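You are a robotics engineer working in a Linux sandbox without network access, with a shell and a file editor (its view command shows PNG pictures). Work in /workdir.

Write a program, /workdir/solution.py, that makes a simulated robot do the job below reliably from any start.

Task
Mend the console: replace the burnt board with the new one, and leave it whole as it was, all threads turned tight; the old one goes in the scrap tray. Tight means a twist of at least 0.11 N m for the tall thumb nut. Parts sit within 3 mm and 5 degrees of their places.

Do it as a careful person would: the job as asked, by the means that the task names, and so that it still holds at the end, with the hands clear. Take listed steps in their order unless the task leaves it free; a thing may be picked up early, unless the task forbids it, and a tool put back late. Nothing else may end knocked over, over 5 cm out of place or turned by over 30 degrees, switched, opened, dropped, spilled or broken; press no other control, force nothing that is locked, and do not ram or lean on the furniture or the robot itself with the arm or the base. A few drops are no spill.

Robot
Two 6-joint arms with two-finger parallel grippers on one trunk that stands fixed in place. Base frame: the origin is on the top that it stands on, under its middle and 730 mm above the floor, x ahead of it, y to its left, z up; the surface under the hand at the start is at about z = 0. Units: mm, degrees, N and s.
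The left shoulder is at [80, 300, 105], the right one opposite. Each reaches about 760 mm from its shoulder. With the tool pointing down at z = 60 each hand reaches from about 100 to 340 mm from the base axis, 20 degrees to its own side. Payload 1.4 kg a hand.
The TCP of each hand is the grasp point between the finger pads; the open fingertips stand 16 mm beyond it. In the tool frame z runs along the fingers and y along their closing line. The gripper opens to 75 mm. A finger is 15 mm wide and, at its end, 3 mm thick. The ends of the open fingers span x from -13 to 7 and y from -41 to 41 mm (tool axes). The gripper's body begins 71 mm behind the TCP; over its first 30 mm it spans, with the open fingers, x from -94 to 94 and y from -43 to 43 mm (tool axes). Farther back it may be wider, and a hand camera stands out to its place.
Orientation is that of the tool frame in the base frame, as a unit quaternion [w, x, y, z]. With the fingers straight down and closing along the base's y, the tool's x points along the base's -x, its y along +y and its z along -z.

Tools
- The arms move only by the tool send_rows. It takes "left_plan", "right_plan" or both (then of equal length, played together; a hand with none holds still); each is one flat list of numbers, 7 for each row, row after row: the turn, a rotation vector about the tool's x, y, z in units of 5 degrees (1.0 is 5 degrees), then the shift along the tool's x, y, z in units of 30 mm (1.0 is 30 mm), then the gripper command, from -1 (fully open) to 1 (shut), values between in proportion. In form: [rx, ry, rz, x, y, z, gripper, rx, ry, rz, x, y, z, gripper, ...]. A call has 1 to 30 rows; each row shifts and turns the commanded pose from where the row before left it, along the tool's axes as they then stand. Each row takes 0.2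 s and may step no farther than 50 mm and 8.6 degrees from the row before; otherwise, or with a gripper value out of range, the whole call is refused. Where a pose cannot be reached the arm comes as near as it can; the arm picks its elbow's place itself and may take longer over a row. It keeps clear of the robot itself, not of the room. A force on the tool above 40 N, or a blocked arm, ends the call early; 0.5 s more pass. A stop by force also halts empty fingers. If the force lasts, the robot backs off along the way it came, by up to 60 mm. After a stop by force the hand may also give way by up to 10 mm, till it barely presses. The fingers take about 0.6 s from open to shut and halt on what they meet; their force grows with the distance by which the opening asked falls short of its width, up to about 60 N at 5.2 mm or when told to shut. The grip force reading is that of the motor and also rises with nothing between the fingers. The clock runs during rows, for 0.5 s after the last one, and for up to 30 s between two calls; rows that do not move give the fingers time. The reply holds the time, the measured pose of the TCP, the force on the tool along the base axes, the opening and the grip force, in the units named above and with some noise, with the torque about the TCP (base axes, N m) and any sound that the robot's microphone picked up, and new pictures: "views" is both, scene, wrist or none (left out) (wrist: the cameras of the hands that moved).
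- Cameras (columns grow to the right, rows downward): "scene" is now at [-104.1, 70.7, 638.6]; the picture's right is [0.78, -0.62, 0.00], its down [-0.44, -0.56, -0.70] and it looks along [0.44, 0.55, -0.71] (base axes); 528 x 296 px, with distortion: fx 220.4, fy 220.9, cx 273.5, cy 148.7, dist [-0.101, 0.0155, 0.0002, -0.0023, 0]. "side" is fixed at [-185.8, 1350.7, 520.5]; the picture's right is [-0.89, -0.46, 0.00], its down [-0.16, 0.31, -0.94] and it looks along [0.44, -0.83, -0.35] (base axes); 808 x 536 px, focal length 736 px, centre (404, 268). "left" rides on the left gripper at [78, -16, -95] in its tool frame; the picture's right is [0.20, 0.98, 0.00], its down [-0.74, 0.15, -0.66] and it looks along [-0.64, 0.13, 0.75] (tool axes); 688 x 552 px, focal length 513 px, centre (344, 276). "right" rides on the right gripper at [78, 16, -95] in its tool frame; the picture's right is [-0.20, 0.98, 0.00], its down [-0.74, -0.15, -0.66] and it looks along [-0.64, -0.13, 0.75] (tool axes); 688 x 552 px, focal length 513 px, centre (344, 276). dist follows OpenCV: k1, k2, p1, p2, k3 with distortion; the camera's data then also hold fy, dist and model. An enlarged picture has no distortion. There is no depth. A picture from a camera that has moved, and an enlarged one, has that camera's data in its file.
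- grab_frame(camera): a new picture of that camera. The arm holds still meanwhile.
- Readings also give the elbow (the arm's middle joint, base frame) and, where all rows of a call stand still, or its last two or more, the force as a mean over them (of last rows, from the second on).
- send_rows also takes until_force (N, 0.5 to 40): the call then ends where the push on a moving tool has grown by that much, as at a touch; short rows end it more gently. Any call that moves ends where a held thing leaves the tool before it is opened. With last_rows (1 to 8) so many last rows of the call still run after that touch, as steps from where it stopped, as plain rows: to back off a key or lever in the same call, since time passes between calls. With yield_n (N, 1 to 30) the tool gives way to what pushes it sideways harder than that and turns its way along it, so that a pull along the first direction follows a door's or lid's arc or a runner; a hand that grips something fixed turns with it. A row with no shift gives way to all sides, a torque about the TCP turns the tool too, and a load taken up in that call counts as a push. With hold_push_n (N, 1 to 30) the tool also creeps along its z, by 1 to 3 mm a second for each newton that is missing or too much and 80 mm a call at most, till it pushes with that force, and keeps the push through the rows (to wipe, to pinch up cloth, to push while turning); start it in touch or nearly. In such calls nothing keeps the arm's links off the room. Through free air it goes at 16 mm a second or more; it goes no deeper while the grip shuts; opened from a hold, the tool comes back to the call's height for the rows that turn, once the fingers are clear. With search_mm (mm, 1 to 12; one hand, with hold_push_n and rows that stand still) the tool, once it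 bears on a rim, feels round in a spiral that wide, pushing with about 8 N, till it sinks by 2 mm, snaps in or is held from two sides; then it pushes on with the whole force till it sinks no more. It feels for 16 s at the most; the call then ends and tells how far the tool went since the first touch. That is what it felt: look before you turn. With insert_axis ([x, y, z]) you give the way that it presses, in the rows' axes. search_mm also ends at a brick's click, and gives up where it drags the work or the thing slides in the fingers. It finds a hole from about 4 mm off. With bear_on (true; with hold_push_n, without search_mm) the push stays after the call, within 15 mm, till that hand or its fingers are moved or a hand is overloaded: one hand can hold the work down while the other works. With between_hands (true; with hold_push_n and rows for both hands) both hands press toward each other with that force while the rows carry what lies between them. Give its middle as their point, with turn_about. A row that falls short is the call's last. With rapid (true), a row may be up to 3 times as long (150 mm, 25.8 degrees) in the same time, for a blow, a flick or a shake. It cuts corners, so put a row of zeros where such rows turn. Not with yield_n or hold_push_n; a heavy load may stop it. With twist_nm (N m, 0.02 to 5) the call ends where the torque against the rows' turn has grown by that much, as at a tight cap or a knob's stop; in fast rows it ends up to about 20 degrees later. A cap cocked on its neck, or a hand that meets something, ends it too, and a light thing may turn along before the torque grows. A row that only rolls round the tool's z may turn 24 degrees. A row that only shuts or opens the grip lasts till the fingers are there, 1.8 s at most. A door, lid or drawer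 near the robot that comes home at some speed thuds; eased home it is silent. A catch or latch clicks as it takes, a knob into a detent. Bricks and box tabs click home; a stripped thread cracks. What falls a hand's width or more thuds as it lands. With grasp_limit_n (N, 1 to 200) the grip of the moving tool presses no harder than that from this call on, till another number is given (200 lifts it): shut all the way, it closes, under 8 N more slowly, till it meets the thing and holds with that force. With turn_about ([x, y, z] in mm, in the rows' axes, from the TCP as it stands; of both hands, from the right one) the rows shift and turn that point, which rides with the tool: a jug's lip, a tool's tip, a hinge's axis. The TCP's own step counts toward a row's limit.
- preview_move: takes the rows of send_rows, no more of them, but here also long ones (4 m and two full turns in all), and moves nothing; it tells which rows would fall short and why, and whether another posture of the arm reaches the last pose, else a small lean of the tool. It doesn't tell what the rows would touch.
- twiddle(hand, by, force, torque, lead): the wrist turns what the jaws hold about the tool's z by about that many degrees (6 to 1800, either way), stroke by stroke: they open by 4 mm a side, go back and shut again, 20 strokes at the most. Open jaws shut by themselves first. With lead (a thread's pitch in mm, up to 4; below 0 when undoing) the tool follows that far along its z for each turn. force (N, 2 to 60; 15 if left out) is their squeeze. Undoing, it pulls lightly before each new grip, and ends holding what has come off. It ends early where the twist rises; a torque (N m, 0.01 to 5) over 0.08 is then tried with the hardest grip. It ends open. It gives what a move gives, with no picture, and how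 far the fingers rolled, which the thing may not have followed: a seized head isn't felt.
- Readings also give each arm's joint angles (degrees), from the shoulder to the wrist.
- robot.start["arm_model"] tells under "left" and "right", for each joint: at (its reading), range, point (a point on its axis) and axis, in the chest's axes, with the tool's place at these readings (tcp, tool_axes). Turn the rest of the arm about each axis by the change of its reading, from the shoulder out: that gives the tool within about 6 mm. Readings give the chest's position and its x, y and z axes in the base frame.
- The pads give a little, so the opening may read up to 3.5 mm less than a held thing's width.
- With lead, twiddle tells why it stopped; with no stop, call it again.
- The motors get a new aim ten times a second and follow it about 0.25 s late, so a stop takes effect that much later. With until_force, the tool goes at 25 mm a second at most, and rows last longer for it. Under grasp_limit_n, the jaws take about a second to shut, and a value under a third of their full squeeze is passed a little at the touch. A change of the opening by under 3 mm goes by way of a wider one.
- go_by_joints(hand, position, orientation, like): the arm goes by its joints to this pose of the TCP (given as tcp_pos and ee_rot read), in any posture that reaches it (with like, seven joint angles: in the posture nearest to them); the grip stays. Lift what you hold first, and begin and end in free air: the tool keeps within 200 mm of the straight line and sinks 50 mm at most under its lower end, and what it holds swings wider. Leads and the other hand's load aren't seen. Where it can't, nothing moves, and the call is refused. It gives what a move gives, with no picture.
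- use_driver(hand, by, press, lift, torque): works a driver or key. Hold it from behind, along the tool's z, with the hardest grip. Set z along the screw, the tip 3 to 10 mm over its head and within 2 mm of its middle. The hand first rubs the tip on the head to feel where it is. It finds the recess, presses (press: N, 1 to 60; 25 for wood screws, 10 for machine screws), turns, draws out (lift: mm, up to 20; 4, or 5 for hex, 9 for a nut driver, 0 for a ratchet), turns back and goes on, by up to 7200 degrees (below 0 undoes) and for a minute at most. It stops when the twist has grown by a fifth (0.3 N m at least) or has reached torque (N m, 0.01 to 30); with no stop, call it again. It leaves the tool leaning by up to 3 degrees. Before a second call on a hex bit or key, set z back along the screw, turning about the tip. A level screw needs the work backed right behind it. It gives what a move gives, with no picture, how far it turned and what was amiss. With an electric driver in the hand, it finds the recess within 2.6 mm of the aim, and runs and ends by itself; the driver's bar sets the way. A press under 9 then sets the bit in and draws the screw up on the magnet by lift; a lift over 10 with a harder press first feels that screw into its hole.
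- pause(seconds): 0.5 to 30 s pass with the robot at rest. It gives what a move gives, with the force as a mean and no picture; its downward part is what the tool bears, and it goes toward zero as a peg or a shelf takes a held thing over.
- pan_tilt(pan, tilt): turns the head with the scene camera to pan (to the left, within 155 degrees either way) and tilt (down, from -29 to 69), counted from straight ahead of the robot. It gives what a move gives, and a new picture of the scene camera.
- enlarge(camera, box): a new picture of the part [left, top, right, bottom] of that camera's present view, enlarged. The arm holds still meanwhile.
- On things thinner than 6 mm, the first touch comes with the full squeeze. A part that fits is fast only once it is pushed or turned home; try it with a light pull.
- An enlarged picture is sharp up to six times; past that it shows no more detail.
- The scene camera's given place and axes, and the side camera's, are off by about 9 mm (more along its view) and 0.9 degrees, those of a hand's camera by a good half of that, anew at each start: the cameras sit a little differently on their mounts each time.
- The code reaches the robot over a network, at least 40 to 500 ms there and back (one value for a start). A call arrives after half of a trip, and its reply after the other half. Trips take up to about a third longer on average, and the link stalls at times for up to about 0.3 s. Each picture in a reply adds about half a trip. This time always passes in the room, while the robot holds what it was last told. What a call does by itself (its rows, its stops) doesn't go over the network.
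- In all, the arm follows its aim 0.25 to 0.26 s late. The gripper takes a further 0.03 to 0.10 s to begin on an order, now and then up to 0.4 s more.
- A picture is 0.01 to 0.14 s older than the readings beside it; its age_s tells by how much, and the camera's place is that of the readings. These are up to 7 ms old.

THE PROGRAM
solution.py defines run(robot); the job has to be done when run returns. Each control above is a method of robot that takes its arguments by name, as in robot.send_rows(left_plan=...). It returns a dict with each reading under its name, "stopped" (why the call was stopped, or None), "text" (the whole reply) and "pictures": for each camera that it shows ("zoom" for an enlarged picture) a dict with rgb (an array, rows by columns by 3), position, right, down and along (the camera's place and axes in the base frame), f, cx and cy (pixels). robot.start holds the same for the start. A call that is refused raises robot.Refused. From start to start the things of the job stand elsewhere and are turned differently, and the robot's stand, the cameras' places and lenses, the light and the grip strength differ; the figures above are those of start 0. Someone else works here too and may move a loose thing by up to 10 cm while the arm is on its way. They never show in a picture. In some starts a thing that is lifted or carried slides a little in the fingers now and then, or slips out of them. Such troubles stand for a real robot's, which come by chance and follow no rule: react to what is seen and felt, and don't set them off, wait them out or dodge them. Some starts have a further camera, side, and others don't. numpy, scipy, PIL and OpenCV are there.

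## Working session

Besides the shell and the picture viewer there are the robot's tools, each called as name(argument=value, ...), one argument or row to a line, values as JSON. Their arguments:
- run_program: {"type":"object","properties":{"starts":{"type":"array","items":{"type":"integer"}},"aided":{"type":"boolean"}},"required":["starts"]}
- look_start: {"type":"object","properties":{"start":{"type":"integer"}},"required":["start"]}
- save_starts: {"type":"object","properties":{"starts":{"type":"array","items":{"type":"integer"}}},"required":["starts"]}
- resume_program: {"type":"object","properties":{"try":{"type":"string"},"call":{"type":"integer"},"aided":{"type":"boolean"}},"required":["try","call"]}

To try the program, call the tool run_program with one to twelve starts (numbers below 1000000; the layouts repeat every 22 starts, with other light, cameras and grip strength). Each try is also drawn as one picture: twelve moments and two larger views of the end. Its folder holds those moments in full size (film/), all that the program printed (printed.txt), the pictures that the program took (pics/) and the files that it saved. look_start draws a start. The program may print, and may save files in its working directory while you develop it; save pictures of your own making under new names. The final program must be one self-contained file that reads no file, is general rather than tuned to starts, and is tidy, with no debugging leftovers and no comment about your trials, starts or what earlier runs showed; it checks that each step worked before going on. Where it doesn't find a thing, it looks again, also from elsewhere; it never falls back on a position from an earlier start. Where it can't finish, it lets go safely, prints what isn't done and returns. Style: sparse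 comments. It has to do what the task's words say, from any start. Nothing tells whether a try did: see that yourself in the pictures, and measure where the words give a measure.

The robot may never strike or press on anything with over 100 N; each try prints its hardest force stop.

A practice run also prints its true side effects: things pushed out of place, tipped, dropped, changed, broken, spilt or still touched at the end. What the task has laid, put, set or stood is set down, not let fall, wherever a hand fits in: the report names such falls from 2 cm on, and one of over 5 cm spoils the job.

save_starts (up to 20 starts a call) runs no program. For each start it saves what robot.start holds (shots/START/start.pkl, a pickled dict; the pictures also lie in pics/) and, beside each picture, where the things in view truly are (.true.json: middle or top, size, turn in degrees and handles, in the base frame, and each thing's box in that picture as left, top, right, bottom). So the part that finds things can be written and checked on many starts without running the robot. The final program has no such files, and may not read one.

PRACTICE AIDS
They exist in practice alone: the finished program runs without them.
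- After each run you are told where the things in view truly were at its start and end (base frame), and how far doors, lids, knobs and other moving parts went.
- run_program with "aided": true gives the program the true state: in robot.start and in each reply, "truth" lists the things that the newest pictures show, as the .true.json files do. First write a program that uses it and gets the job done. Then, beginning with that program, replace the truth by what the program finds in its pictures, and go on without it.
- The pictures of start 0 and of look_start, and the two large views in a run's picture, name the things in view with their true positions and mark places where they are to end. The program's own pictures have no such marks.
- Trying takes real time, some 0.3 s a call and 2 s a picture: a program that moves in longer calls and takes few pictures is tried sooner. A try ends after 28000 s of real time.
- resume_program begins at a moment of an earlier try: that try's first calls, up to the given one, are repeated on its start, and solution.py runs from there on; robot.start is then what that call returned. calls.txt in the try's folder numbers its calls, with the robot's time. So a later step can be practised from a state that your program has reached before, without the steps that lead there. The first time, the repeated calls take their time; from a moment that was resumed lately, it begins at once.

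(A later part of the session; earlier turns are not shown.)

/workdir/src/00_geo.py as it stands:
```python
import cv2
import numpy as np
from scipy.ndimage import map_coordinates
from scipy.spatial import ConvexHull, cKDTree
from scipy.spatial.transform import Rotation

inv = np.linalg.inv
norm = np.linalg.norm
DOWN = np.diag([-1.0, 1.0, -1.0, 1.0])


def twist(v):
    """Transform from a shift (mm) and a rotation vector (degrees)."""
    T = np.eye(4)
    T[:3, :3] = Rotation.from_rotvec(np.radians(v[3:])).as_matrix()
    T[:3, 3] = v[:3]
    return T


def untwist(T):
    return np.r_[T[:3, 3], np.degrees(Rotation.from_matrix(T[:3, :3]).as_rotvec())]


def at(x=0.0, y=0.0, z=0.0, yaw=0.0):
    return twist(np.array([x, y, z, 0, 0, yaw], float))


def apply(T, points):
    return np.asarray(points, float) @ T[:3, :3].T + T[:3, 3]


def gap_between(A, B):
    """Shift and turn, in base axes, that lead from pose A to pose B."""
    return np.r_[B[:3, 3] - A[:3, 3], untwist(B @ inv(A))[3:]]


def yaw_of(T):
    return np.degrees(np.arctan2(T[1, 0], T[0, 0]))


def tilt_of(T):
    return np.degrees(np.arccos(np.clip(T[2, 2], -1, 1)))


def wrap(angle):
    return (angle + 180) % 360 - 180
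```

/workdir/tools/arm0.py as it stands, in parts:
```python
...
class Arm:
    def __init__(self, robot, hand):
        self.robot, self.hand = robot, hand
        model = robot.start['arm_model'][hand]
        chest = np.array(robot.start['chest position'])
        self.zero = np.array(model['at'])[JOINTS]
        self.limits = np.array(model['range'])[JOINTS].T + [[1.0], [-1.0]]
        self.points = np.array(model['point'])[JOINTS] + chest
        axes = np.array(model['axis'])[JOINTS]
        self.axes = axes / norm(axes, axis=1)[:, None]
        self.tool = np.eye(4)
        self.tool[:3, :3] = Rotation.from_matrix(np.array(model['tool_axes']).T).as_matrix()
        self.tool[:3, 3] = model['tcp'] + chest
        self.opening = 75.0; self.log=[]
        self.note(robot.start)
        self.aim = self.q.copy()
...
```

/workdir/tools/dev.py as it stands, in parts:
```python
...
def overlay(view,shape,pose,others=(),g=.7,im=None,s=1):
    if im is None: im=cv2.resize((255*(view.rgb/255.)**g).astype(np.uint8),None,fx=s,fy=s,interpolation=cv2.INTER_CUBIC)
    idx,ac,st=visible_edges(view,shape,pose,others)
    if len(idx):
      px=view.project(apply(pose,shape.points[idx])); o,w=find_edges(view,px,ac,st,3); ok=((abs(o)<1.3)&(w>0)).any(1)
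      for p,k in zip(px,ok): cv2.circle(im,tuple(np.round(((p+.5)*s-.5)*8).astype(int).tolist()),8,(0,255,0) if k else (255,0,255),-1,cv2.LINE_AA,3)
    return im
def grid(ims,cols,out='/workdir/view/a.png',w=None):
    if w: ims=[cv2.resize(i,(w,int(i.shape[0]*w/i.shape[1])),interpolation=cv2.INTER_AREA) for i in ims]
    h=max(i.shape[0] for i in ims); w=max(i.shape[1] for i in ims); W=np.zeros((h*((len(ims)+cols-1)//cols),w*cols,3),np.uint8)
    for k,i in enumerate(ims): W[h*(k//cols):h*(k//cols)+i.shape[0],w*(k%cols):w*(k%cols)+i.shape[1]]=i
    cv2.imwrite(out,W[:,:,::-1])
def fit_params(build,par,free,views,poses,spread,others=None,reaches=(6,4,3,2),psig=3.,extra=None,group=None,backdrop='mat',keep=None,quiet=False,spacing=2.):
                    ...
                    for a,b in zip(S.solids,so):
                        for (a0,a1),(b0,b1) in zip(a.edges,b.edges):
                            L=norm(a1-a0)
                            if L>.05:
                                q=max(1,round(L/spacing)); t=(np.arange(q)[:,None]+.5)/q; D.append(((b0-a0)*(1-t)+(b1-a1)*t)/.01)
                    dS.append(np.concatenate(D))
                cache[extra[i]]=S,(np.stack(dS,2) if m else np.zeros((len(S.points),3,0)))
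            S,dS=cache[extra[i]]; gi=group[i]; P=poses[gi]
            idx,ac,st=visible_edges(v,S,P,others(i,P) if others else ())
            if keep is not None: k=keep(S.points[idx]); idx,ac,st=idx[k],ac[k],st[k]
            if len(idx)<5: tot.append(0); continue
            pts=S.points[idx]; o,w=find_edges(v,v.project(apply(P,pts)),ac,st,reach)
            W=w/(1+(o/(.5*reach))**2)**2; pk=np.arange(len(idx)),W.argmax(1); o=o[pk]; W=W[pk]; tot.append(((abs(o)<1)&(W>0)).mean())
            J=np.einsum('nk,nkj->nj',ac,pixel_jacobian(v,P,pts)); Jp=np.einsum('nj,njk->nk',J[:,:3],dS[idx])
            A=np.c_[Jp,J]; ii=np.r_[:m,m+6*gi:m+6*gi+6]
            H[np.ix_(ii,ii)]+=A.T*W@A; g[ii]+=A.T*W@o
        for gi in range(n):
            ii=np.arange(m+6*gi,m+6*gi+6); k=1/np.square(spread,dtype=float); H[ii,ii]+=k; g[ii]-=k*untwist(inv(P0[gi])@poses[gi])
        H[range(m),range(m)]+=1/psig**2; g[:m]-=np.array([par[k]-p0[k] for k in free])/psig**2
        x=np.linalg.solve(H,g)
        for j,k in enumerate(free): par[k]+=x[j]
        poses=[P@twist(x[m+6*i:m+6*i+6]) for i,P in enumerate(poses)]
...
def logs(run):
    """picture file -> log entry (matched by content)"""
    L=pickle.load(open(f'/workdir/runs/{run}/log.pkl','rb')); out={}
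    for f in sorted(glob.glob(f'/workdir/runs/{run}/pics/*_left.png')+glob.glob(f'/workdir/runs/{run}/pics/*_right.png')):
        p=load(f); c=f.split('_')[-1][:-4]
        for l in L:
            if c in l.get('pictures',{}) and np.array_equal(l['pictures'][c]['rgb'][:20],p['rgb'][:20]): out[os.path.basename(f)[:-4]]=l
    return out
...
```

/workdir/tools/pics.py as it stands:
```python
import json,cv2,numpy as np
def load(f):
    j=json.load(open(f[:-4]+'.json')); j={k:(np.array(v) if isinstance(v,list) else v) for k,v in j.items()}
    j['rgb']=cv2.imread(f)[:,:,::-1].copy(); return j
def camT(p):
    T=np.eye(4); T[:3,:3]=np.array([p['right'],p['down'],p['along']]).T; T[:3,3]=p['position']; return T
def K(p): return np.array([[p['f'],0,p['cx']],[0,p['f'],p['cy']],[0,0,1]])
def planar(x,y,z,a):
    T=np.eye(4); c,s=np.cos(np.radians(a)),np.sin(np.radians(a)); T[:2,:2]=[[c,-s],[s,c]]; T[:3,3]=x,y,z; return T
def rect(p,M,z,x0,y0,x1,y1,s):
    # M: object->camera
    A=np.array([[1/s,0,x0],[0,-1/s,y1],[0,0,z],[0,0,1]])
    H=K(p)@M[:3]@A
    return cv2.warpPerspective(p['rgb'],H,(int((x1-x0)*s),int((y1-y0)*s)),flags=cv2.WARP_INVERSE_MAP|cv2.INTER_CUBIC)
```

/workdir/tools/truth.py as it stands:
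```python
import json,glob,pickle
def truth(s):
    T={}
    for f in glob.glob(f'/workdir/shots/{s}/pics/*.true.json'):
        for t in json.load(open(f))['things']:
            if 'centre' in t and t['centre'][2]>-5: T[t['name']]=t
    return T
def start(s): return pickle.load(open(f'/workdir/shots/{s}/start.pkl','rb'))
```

View /workdir/view/a.png

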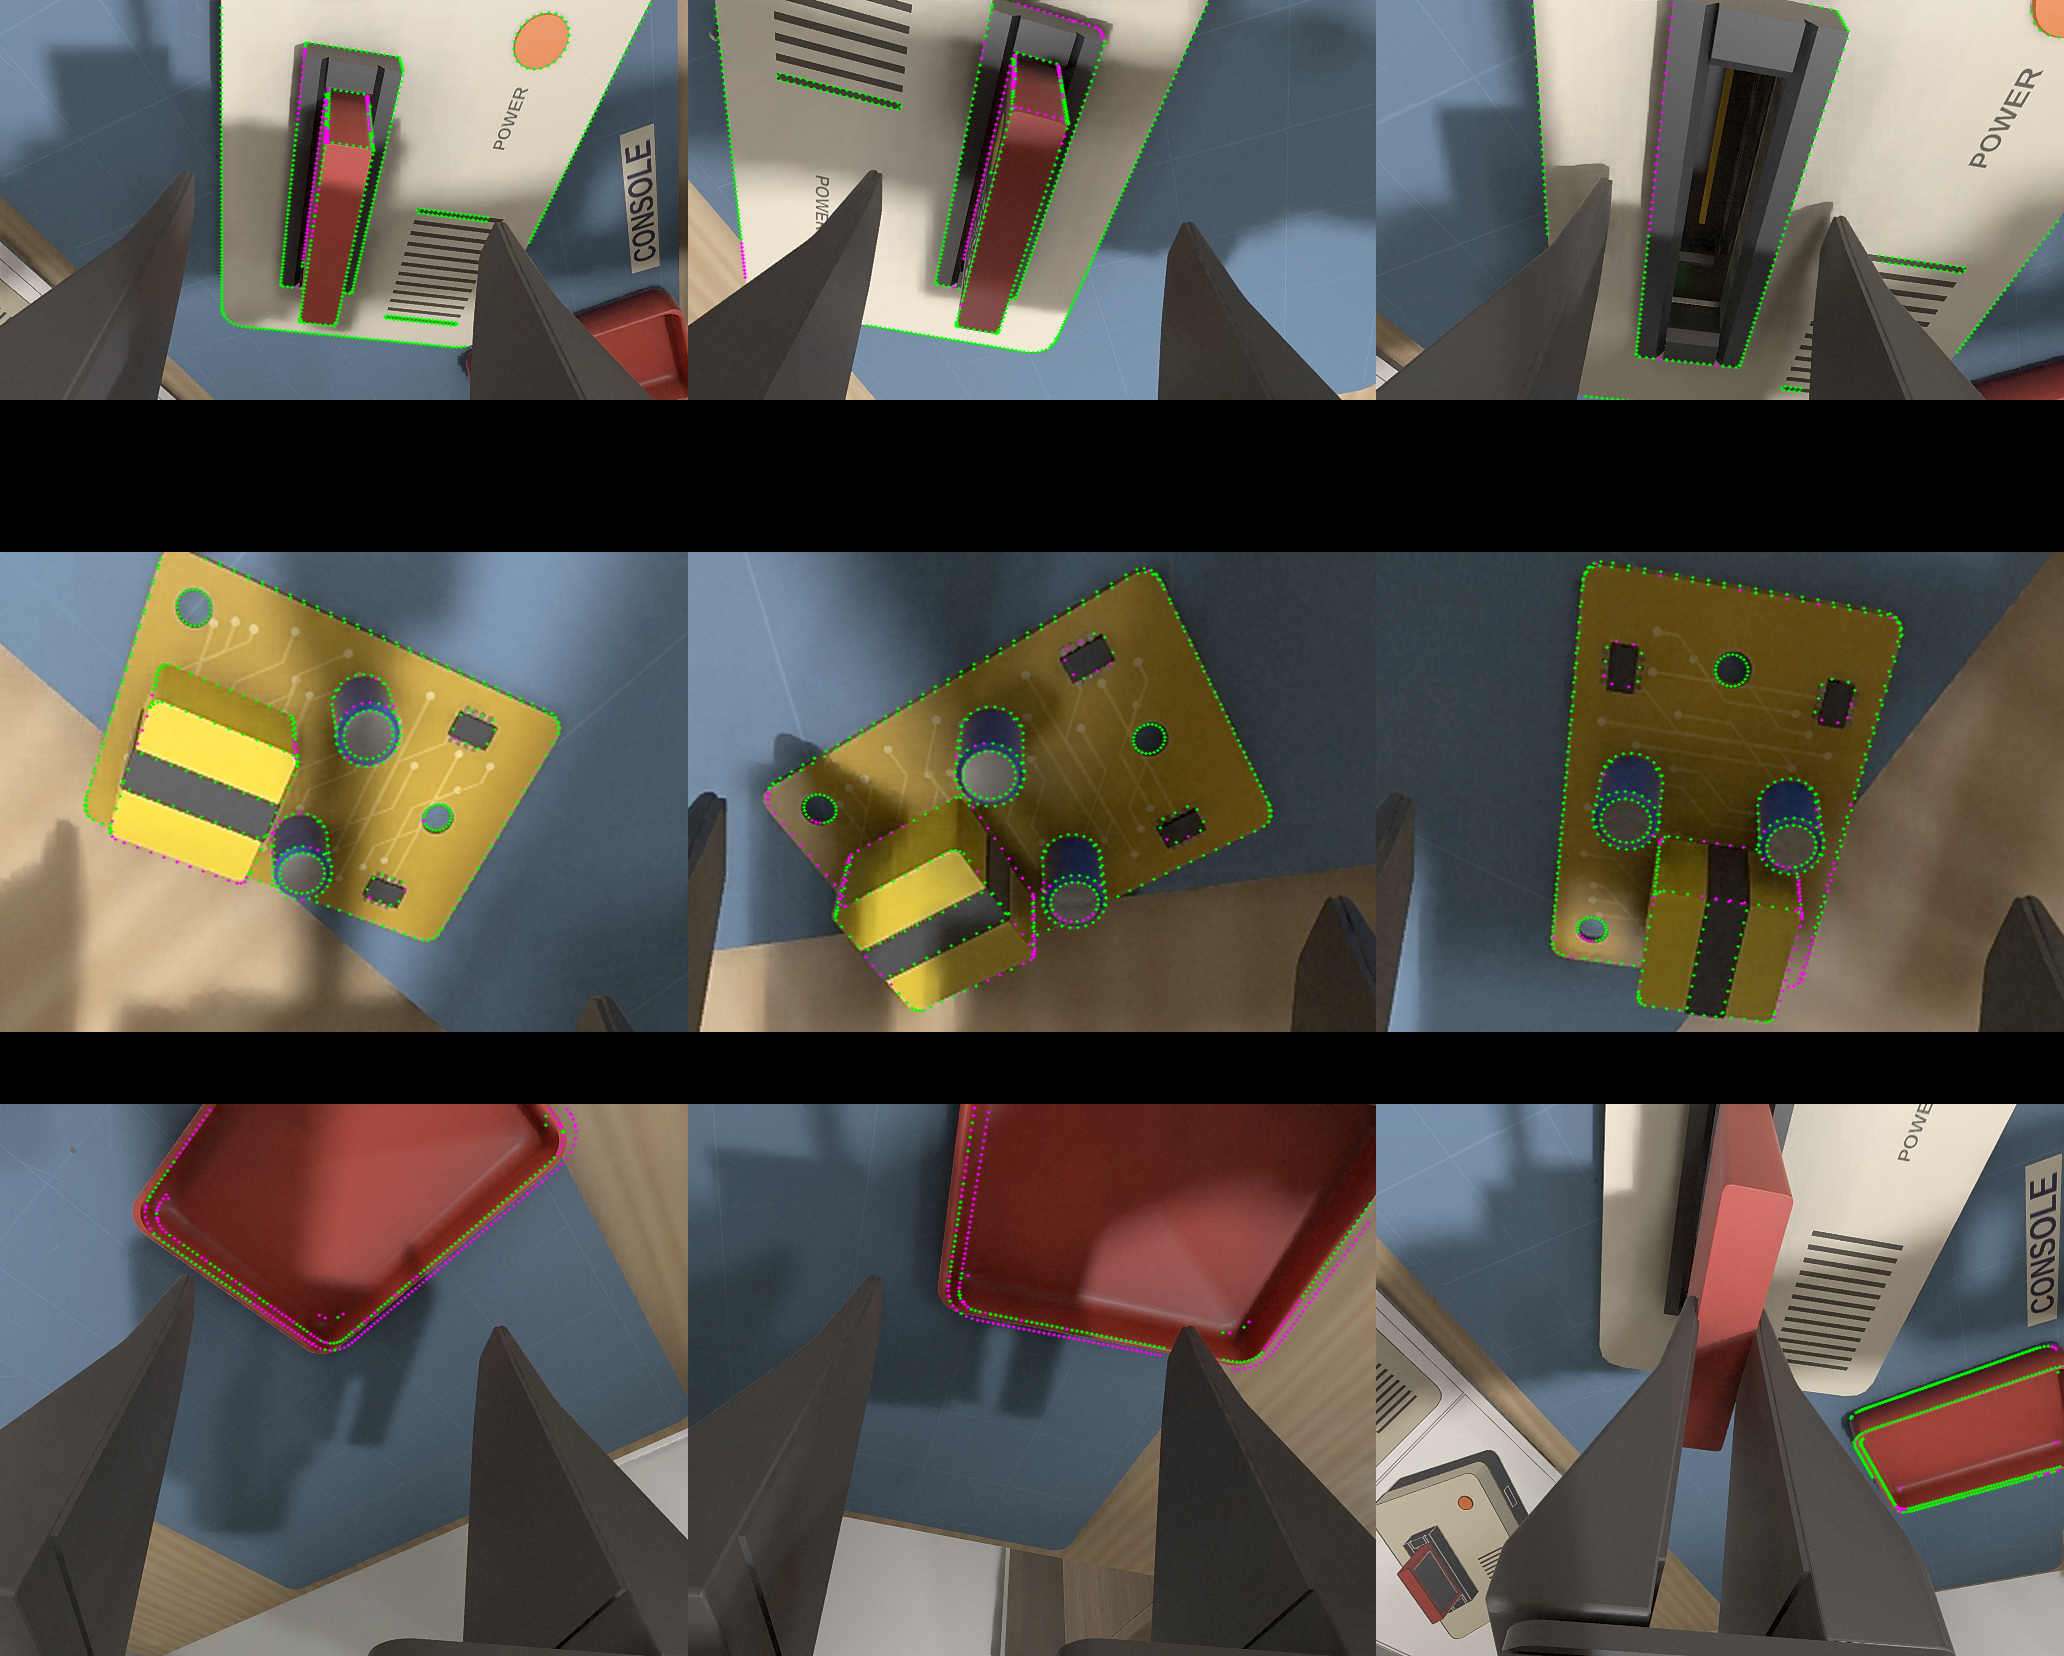

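```bash
cd /workdir; export OMP_NUM_THREADS=1; python3 - <<'E'
s=open('src/00_geo.py').read()
s=s.replace("from scipy.ndimage import map_coordinates\nfrom scipy.spatial import ConvexHull, cKDTree\n","from scipy.ndimage import distance_transform_edt\nfrom scipy.spatial import ConvexHull\n")
s+='''

def level(T):
    return at(*T[:3, 3], yaw_of(T))


def lattice(*ranges):
    return np.stack(np.meshgrid(*ranges, indexing='ij'), -1).reshape(-1, len(ranges))
'''
open('src/00_geo.py','w').write(s)
E
cat > src/10_solids.py <<'E'


# Shapes and colours

COLOURS = {
    'mat': (72, 95, 117), 'wood': (195, 160, 115), 'cream': (225, 210, 185), 'red': (165, 50, 42),
    'orange': (235, 122, 69), 'yellow': (243, 206, 45), 'amber': (170, 128, 32), 'green': (45, 110, 62),
    'dark': (55, 54, 54), 'blue': (35, 50, 120), 'navy': (40, 42, 68), 'grey': (120, 115, 110),
    'brown': (85, 60, 40), 'ochre': (190, 125, 55),
}
NAMES = list(COLOURS)
TO_FEATURES = np.array([[0.15, 0.15, 0.15], [0.707, 0, -0.707], [-0.408, 0.816, -0.408]], np.float32)


def features(rgb):
    """A damped log brightness and two log colour ratios."""
    return np.log(np.asarray(rgb, np.float32) + 6) @ TO_FEATURES.T


PALETTE = features(list(COLOURS.values()))
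SHADES = features(np.multiply.outer([0.22, 0.33, 0.48, 0.68, 0.95, 1.3], list(COLOURS.values())))


class Solid:
    """A convex body between two rings of corners."""

    def __init__(self, low, high, colour, edged=True):
        corners = np.r_[low, high]
        self.planes = np.unique(ConvexHull(corners).equations.round(6), axis=0)
        self.middle = corners.mean(0)
        self.radius = norm(corners - self.middle, axis=1).max()
        self.colour, self.corners = NAMES.index(colour), corners
        self.edges = []
        if edged:
            self.edges = [*zip(high, np.roll(high, 1, 0))]
            if norm(high[0] - low[0]) > 0.5:
                self.edges += [*zip(low, high), *zip(low, np.roll(low, 1, 0))]


def ring(x0, x1, y0, y1, z, r=0.0):
    if not r:
        return np.array([[x1, y1, z], [x0, y1, z], [x0, y0, z], [x1, y0, z]], float)
    centres = ring(x0 + r, x1 - r, y0 + r, y1 - r, z)
    angles = np.radians(np.arange(4)[:, None] * 90 + np.linspace(0, 90, 5 if r > 4 else 3))
    return (centres[:, None] + r * np.stack([np.cos(angles), np.sin(angles), 0 * angles], 2)).reshape(-1, 3)


def circle(x, y, r, z):
    angles = np.radians(np.arange(0, 360, 15 if r > 3 else 30))
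    r *= 1.006 if r > 3 else 1.023
    return np.c_[x + r * np.cos(angles), y + r * np.sin(angles), 0 * angles + z]


def box(x0, x1, y0, y1, z0, z1, colour, r=0.0, edged=True):
    return Solid(ring(x0, x1, y0, y1, z0, r), ring(x0, x1, y0, y1, z1, r), colour, edged)


def disc(x, y, r, z0, z1, colour, edged=True):
    return Solid(circle(x, y, r, z0), circle(x, y, r, z1), colour, edged)


class Shape:
    """Solids, the first of which gives the main colour, with sample points along their edges."""

    def __init__(self, solids, spacing=2.0, backdrop='mat'):
        self.solids, self.backdrop = solids, NAMES.index(backdrop)
        self.corners = np.concatenate([s.corners for s in solids])
        samples = []
        for index, solid in enumerate(solids):
            for a, b in solid.edges:
                length = norm(b - a)
                if length > 0.05:
                    n = max(1, round(length / spacing))
                    along = (np.arange(n)[:, None] + 0.5) / n
                    samples.append(np.c_[a + along * (b - a), np.tile([*(b - a) / length, index], (n, 1))])
        samples = np.concatenate(samples)
        self.points, self.tangents, self.owners = samples[:, :3], samples[:, 3:6], samples[:, 6].astype(int)


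def cast(rays, placed):
    """First hits of unit rays from the camera on (shape, pose in the camera) pairs."""
    n = len(rays)
    depth, normal = np.full(n, 1e6), np.zeros((n, 3))
    colour, item, owner = np.full(n, placed[0][0].backdrop), np.full(n, -1), np.full(n, -1)
    for number, (shape, pose) in enumerate(placed):
        eye, ways = inv(pose)[:3, 3], rays @ pose[:3, :3]
        for index, solid in enumerate(shape.solids):
            offset = solid.middle - eye
            near = np.flatnonzero((ways @ offset) ** 2 > offset @ offset - solid.radius ** 2)
            if not len(near):
                continue
            slope = ways[near] @ solid.planes[:, :3].T + 1e-12
            reach = -(solid.planes[:, :3] @ eye + solid.planes[:, 3]) / slope
            entries = np.where(slope < 0, reach, -1e9)
            entry = entries.max(1)
            hit = (entry < np.where(slope > 0, reach, 1e9).min(1)) & (entry > 0) & (entry < depth[near])
            near = near[hit]
            depth[near], colour[near], item[near], owner[near] = entry[hit], solid.colour, number, index
            normal[near] = solid.planes[entries[hit].argmax(1), :3] @ pose[:3, :3].T
    return depth, normal, colour, item, owner
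E
cat > src/20_view.py <<'E'


# Seeing

def camera_pose(picture):
    T = np.eye(4)
    T[:3, :3] = Rotation.from_matrix(np.c_[picture['right'], picture['down'], picture['along']]).as_matrix()
    T[:3, 3] = picture['position']
    return T


class View:
    """One picture, white-balanced on the mat, with the camera's pose in the base frame."""

    def __init__(self, picture, pose=None):
        self.rgb, self.f = picture['rgb'], picture['f']
        self.centre = np.array([picture['cx'], picture['cy']]) - 0.5
        self.size = np.array(self.rgb.shape[1::-1])
        self.pose = camera_pose(picture) if pose is None else pose
        self.features = cv2.GaussianBlur(features(self.rgb), (0, 0), 0.9)
        self.hidden = np.zeros(self.rgb.shape[:2], bool)
        self.likeness = self.classify()

    def classify(self):
        flat = self.features.reshape(-1, 3)
        mat = flat[(flat[:, 0] > 1.75) & (flat[:, 1] < -0.1) & (abs(flat[:, 2] - 0.03) < 0.12)]
        tint = np.median(mat, 0) - PALETTE[0] if len(mat) > 0.02 * len(flat) else np.array([0, 0.05, 0])
        flat = flat - (tint * [0, 1, 1]).astype(np.float32)
        cost = np.min([(shade ** 2).sum(1)[:, None] - 2 * shade @ flat.T for shade in SHADES], 0) + (flat ** 2).sum(1)
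        return np.exp((0.75 * cost.min(0) - cost) / 0.025)

    def hide(self, shape, pose, margin=4):
        cover = np.zeros(self.hidden.shape, np.uint8)
        for solid in shape.solids:
            outline = np.clip(self.project(apply(pose, solid.corners)), -9000, 9000).astype(np.int32)
            cv2.fillConvexPoly(cover, cv2.convexHull(outline), 1)
        self.hidden = self.hidden | (cv2.dilate(cover, np.ones((2 * margin + 1,) * 2)) > 0)

    def project(self, points):
        return points[..., :2] / np.maximum(points[..., 2:], 1) * self.f + self.centre

    def rays(self, pixels):
        rays = np.c_[(pixels - self.centre) / self.f, np.ones(len(pixels))]
        return rays / norm(rays, axis=1)[:, None]

    def place(self, pixels):
        """Flat pixel numbers, and whether the picture shows the room there."""
        x, y = pixels[..., 0] + 0.5, pixels[..., 1] + 0.5
        inside = (x > 2) & (x < self.size[0] - 2) & (y > 2) & (y < self.size[1] - 2)
        number = (y.astype(int) * self.size[0] + x.astype(int)) * inside
        return number, inside & ~self.hidden.ravel()[number]

    def shows(self, pixels):
        return self.place(pixels)[1]


class Probes:
    """Points on and around the first placed shape, in its frame, with the colours expected there."""

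    def __init__(self, view, placed, most=40):
        shape, pose = placed[0]
        pixels = np.clip(view.project(apply(pose, shape.corners)), -60, view.size + 60)
        low, high = pixels.min(0), pixels.max(0)
        cell = max(np.sqrt(np.prod(high - low)) / 26, 0.7)
        xs, ys = (np.arange(a - 3.3 * cell, b + 3.3 * cell, cell) for a, b in zip(low, high))
        rays = view.rays(lattice(xs, ys))
        depth, _, colour, item, _ = cast(rays, placed)
        away, (i, j) = distance_transform_edt((item != 0).reshape(len(xs), -1), return_indices=True)
        depth = np.where(item < 0, depth[(i * len(ys) + j).ravel()], depth)
        colour[item < 0] = -1
        index, weights = [], []
        for kind in np.unique(colour):
            group = np.flatnonzero((colour == kind) & (away.ravel() < 3.1))
            if len(group):
                index.append(group[np.linspace(0, len(group) - 1, min(most, len(group))).astype(int)])
                weights.append(np.full(len(index[-1]), len(group) ** 0.6 / len(index[-1])))
        index, weights = np.concatenate(index), np.concatenate(weights)
        self.view, self.weights = view, weights / weights.sum()
        self.points = apply(inv(pose), rays[index] * np.minimum(depth[index], 3000)[:, None])
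        self.around = colour[index] < 0
        self.colours = np.where(self.around, shape.solids[0].colour, colour[index])

    def score(self, points):
        """From 0 to 1 for each set of the points, given in the camera; unseen ones count as 0.4."""
        number, shown = self.view.place(self.view.project(points))
        like = self.view.likeness[self.colours, number]
        return np.where(shown, np.where(self.around, 1 - like, like), 0.4) @ self.weights


def along_with(placed, pose):
    change = pose @ inv(placed[0][1])
    return [(shape, change @ old) for shape, old in placed]


def sweep(view, placed, reach, turn, count=3):
    """The best few poses within reach (mm) and turn (degrees) of the given one, in its own plane."""
    shape, pose = placed[0]
    size = np.ptp(shape.corners[:, :2], axis=0).mean()
    step = size / 11
    shifts = lattice(*[np.arange(-(reach // step), reach // step + 1) * step] * 2, [0.0])
    middles = view.project(apply(pose, shifts))
    shifts = shifts[((middles > -150) & (middles < view.size + 150)).all(1)]
    if not len(shifts):
        return []
    yaws = np.arange(-(turn // 15), turn // 15 + (turn < 180)) * 15
    moves = (shifts @ pose[:3, :3].T)[:, None].astype(np.float32)
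    scores = []
    for yaw in yaws:
        turned = pose @ at(yaw=yaw)
        probes = Probes(view, along_with(placed, turned), 16)
        scores.append(probes.score(apply(turned, probes.points).astype(np.float32) + moves))
    scores, found = np.array(scores), []
    for _ in range(count):
        i, j = np.unravel_index(scores.argmax(), scores.shape)
        if scores[i, j] > 0.42:
            found.append(pose @ at(*shifts[j], yaws[i]))
        scores[np.ix_(abs(wrap(yaws - yaws[i])) < 50, norm(shifts - shifts[j], axis=1) < 0.4 * size)] = 0
    return found


def fit_colours(view, placed, spread):
    """Improves the first shape's pose by sampling; spread says how far it may be off, along its own axes."""
    random, start = np.random.default_rng(0), placed[0][1]
    mean, variance = np.zeros(6), np.eye(6)
    for _ in range(2):
        probes = Probes(view, along_with(placed, start @ twist(mean * spread)))
        for _ in range(5):
            trials = random.multivariate_normal(mean, variance, 300)
            moves = trials * spread
            points = probes.points @ Rotation.from_rotvec(-np.radians(moves[:, 3:])).as_matrix() + moves[:, None, :3]
            scores = probes.score(apply(start, points))
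            best = np.argsort(0.004 * (trials ** 2).sum(1) - scores)[:30]
            mean, variance = trials[best].mean(0), 1.3 * np.cov(trials[best].T) + 0.1 * variance
    return start @ twist(mean * spread), scores[best].mean()


def visible_edges(view, placed):
    """The first shape's edge points that the view should show, each with the colour step across it."""
    shape, pose = placed[0]
    points = apply(pose, shape.points)
    pixels = view.project(points)
    ahead = view.project(points + 0.1 * shape.tangents @ pose[:3, :3].T) - pixels
    keep = np.flatnonzero(view.shows(pixels) & (norm(ahead, axis=1) > 1e-4))
    across = (ahead[keep] / norm(ahead[keep], axis=1)[:, None])[:, ::-1] * [1, -1]
    sides = np.r_[pixels[keep] + 1.5 * across, pixels[keep] - 1.5 * across]
    depth, normal, colour, item, owner = (a.reshape(2, len(keep), *a.shape[1:]) for a in cast(view.rays(sides), placed))
    beyond = depth - norm(points[keep], axis=1)
    own = ((item == 0) & (owner == shape.owners[keep]) & (abs(beyond) < 3)).any(0) & (beyond > -3).all(0)
    up = np.where(item < 0, 1, normal @ view.pose[2, :3])
    shaded = PALETTE[colour] + np.log(0.5 + 0.5 * np.clip(up, 0, 1))[..., None] * [0.45, 0, 0]
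    crease = (colour[0] == colour[1]) & ((normal[0] * normal[1]).sum(1) < 0.5) & (colour[0] != NAMES.index('dark'))
    good = own & ((colour[0] != colour[1]) | crease)
    step = np.where(crease[:, None], 0, shaded[0] - shaded[1])
    return keep[good], across[good], step[good]


def find_edges(view, pixels, across, step, reach):
    """The three strongest fitting edges along each normal: offsets (px) and strengths."""
    offsets = np.arange(-reach - 2, reach + 3)
    line = (pixels[:, None] + offsets[:, None] * across[:, None]).astype(np.float32)
    profile = cv2.remap(view.features, line[..., 0], line[..., 1], cv2.INTER_LINEAR, borderMode=cv2.BORDER_REPLICATE)
    slope = profile[:, 2:] - profile[:, :-2]
    size = norm(step, axis=1)[:, None]
    coloured = np.einsum('nsc,nc->ns', slope, step) / np.maximum(size, 0.3) ** 2
    score = np.where(size > 0, coloured, abs(slope[..., 0]) / 0.4)
    left, mid, right = score[:, :-2], score[:, 1:-1], score[:, 2:]
    peaks = np.where((mid > left) & (mid >= right) & (mid > 0.07) & view.shows(line[:, 2:-2]), mid, 0)
    best = np.argsort(-peaks, 1)[:, :3]
    fine = offsets[2:-2] + (left - right) / np.minimum(2 * (left - 2 * mid + right), -1e-6)
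    return np.take_along_axis(fine, best, 1), np.minimum(np.take_along_axis(peaks, best, 1), 0.35) / 0.35


def pixel_jacobian(view, pose, points):
    """Pixels per mm and degree of a small motion in the points' own frame."""
    x, y, z = apply(pose, points).T
    lens = np.array([[z ** 0, 0 * z, -x / z], [0 * z, z ** 0, -y / z]]).transpose(2, 0, 1)
    shift = view.f / z[:, None, None] * lens @ pose[:3, :3]
    return np.concatenate([shift, np.radians(np.cross(points[:, None], shift))], 2)


def fit_edges(view, placed, spread, expected=None, reaches=(12, 6, 3)):
    """Sharpens the first shape's pose; gives it with the share and the number of its edge points that were met."""
    shape, pose = placed[0]
    expected = pose if expected is None else expected
    stiffness = np.diag(1 / np.square(spread, dtype=float))
    for reach in reaches:
        index, across, step = visible_edges(view, along_with(placed, pose))
        if len(index) < 12:
            return pose, 0.0, 0
        points = shape.points[index]
        origin = view.project(apply(pose, points))
        offsets, strengths = find_edges(view, origin, across, step, reach)
        for scale in np.geomspace(0.6 * reach, max(0.8, 0.2 * reach), 6):
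            misses = offsets - ((view.project(apply(pose, points)) - origin) * across).sum(1)[:, None]
            weights = strengths / (1 + (misses / scale) ** 2) ** 2
            pick = np.arange(len(index)), weights.argmax(1)
            miss, weight = misses[pick], weights[pick] * 0.3 / scale
            J = np.einsum('nk,nkj->nj', across, pixel_jacobian(view, pose, points))
            pull = J.T * weight @ miss - stiffness @ untwist(inv(expected) @ pose)
            pose = pose @ twist(np.linalg.solve(J.T * weight @ J + stiffness, pull))
    met = (abs(miss) < 1.3) & (strengths[pick] > 0)
    return pose, met.mean(), int(met.sum())
E
cat > src/30_models.py <<'E'


# What the things look like, each in its own frame with z = 0 at its foot

def finger_shape(gap):
    sections = [(16, -4.8, 0, 2.7), (-9.75, -26.6, 0.53, 7.26), (-46, -60.4, 3.15, 22.3),
                (-53, -67, 3.3, 25), (-70, -70, 3.3, 27)]
    solids = []
    for side in (-1, 1):
        rings = [ring(back, 7, side * (gap / 2 + inner), side * (gap / 2 + outer), z) for z, back, inner, outer in sections]
        solids += [Solid(rings[k + 1], rings[k], 'dark', edged=k < 2) for k in range(4)]
    return Shape(solids, backdrop='grey')


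def base_shape():
    rims = [ring(-95 + d, 95 - d, -68 + d, 68 - d, z, 11.7 - d) for z in (8.55, 23.3) for d in (0, 3.2)]
    solids = [box(-95, 95, -68, 68, 0, 8.4, 'dark', 11.7), box(-93, 93, -66, 66, 1, 8.55, 'green', 11, edged=False)]
    for k in range(len(rims[0])):
        low, high = (np.array([out[k - 1], out[k], ins[k], ins[k - 1]]) for out, ins in (rims[:2], rims[2:]))
        solids.append(Solid(low, high, 'dark'))
    for s in (-1, 1):
        solids += [box(s * 50, s * 75.6, t * 62.3, t * 64.8, 8.55, 29, 'dark') for t in (-1, 1)]
        solids += [box(s * 89.3, s * 91.8, -6, 6, 8.55, 29, 'dark'),
                   box(-37.9, 37.9, 24 + s * 7.5, 24 + s * 10.7, 8.55, 21.8, 'dark'),
                   box(s * 38.3, s * 41.5, 18, 30, 8.55, 21.8, 'dark')]
    solids += [box(-38.5, 38.5, 16.5, 31.5, 8.55, 11.9, 'dark', edged=False),
               box(-31.5, 31.5, 22.5, 25.5, 11.9, 11.92, 'amber')]
    chips = [(-68.7, -54.9, 39.1, 48.4), (55, 64.8, 43.6, 51.8), (22, 37.8, -31.2, -12.9),
             (55.9, 67.8, -16.8, -7.4), (55.9, 67.8, -38.7, -29.3), (21.5, 30.4, -50.4, -44.2)]
    return Shape(solids + [box(*chip, 8.55, 8.57, 'dark') for chip in chips])


def shell_shape():
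    solids = [box(-95, 95, -68, 68, 0, 20, 'cream', 11.5), box(-50, 50, 8, 40, 20, 33.8, 'dark'),
              disc(62, -38, 9, 20, 20.02, 'orange')]
    bars = [box(x - 1.1, x + 1.1, -52, -14, 20, 20.02, 'dark', edged=x in (-77, -11)) for x in range(-77, -10, 6)]
    return Shape(solids + bars)


def cartridge_shape():
    def on_front(outline, depth, colour):
        flat = outline[:, [0, 2, 1]]
        return Solid(flat - [0, 7, 0], flat - [0, 7 + depth, 0], colour)
    return Shape([box(-38.2, 38.2, -7, 7, 0, 77.8, 'red'), on_front(ring(-31.9, 31.9, 47.4, 74.8, 0), 0.03, 'navy'),
                  on_front(circle(-20.5, 61.3, 8.6, 0), 0.06, 'yellow')])


def board_shape(burnt):
    solids = [box(-30, 30, -20, 20, 0, 1.6, 'amber', 2.4),
              box(-26, -5.8, -14.3, 6, 1.6, 15.6, 'brown' if burnt else 'yellow', 1.5),
              box(-26.3, -5.6, -6.7, -1.45, 1.6, 15.7, 'dark'),
              disc(20, 0, 2.15, 1.6, 1.62, 'mat', edged=not burnt), disc(-24, 14, 2.25, 1.6, 1.62, 'mat', edged=not burnt)]
    for side in (-1, 1):
        sound = side > 0 or not burnt
        solids += [disc(2, 11 * side, 4.3, 1.6, 12.3, 'blue' if sound else 'dark', sound),
                   disc(2, 11 * side, 3.25, 12.3, 12.32, 'grey', sound),
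                   box(15.4, 21, 14 * side - 2.2, 14 * side + 2.2, 1.6, 1.64, 'dark', edged=sound)]
    if burnt:
        solids.append(disc(8, -7, 12, 1.6, 1.61, 'brown', edged=False))
    return Shape(solids, 1.5)


def nut_shape():
    return Shape([disc(0, 0, 9.15, 13, 22, 'amber'), disc(0, 0, 5.7, 0, 13, 'amber'), disc(0, 0, 1.75, 22, 22.02, 'dark')], 1.5)


def tray_shape():
    return Shape([Solid(ring(-63, 63, -47, 47, 0, 11), ring(-65, 65, -50, 50, 22, 12), 'red')], 3)
E
python3 - <<'E'
s=open('/workdir/tools/dev.py').read()
s=s.replace("visible_edges(view,shape,pose,others)","visible_edges(view,[(shape,pose),*others])").replace("visible_edges(v,S,P,others(i,P) if others else ())","visible_edges(v,[(S,P),*(others(i,P) if others else ())])")
open('/workdir/tools/dev.py','w').write(s)
E
cat > /tmp/t0.py <<'E'
exec(open('/workdir/tools/dev.py').read())
from truth import start
import time
ims=[]
cols=np.array(list(COLOURS.values()),np.uint8); cols[NAMES.index('ochre')]=(255,0,255)
for p in [start(0)['pictures']['left'],start(12)['pictures']['left'],start(21)['pictures']['left'],start(1)['pictures']['right']]+[load(f'runs/011_start4/pics/{n}.png') for n in('022_left','093_left','075_left','052_zoom')]+[load('runs/006_start0/pics/066_left.png')]:
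    t=time.time(); v=View(p); print(time.time()-t)
    ims.append((cols[v.likeness.argmax(0)]*v.likeness.max(0)[:,None]**.5).astype(np.uint8).reshape(*v.hidden.shape,3))
grid(ims,3,w=560)
E
python3 /tmp/t0.py
```

```text
0.4343593120574951
0.16271471977233887
0.13468456268310547
0.13061094284057617
0.15564322471618652
0.13805437088012695
0.13235068321228027
0.04677534103393555
0.13834381103515625
```

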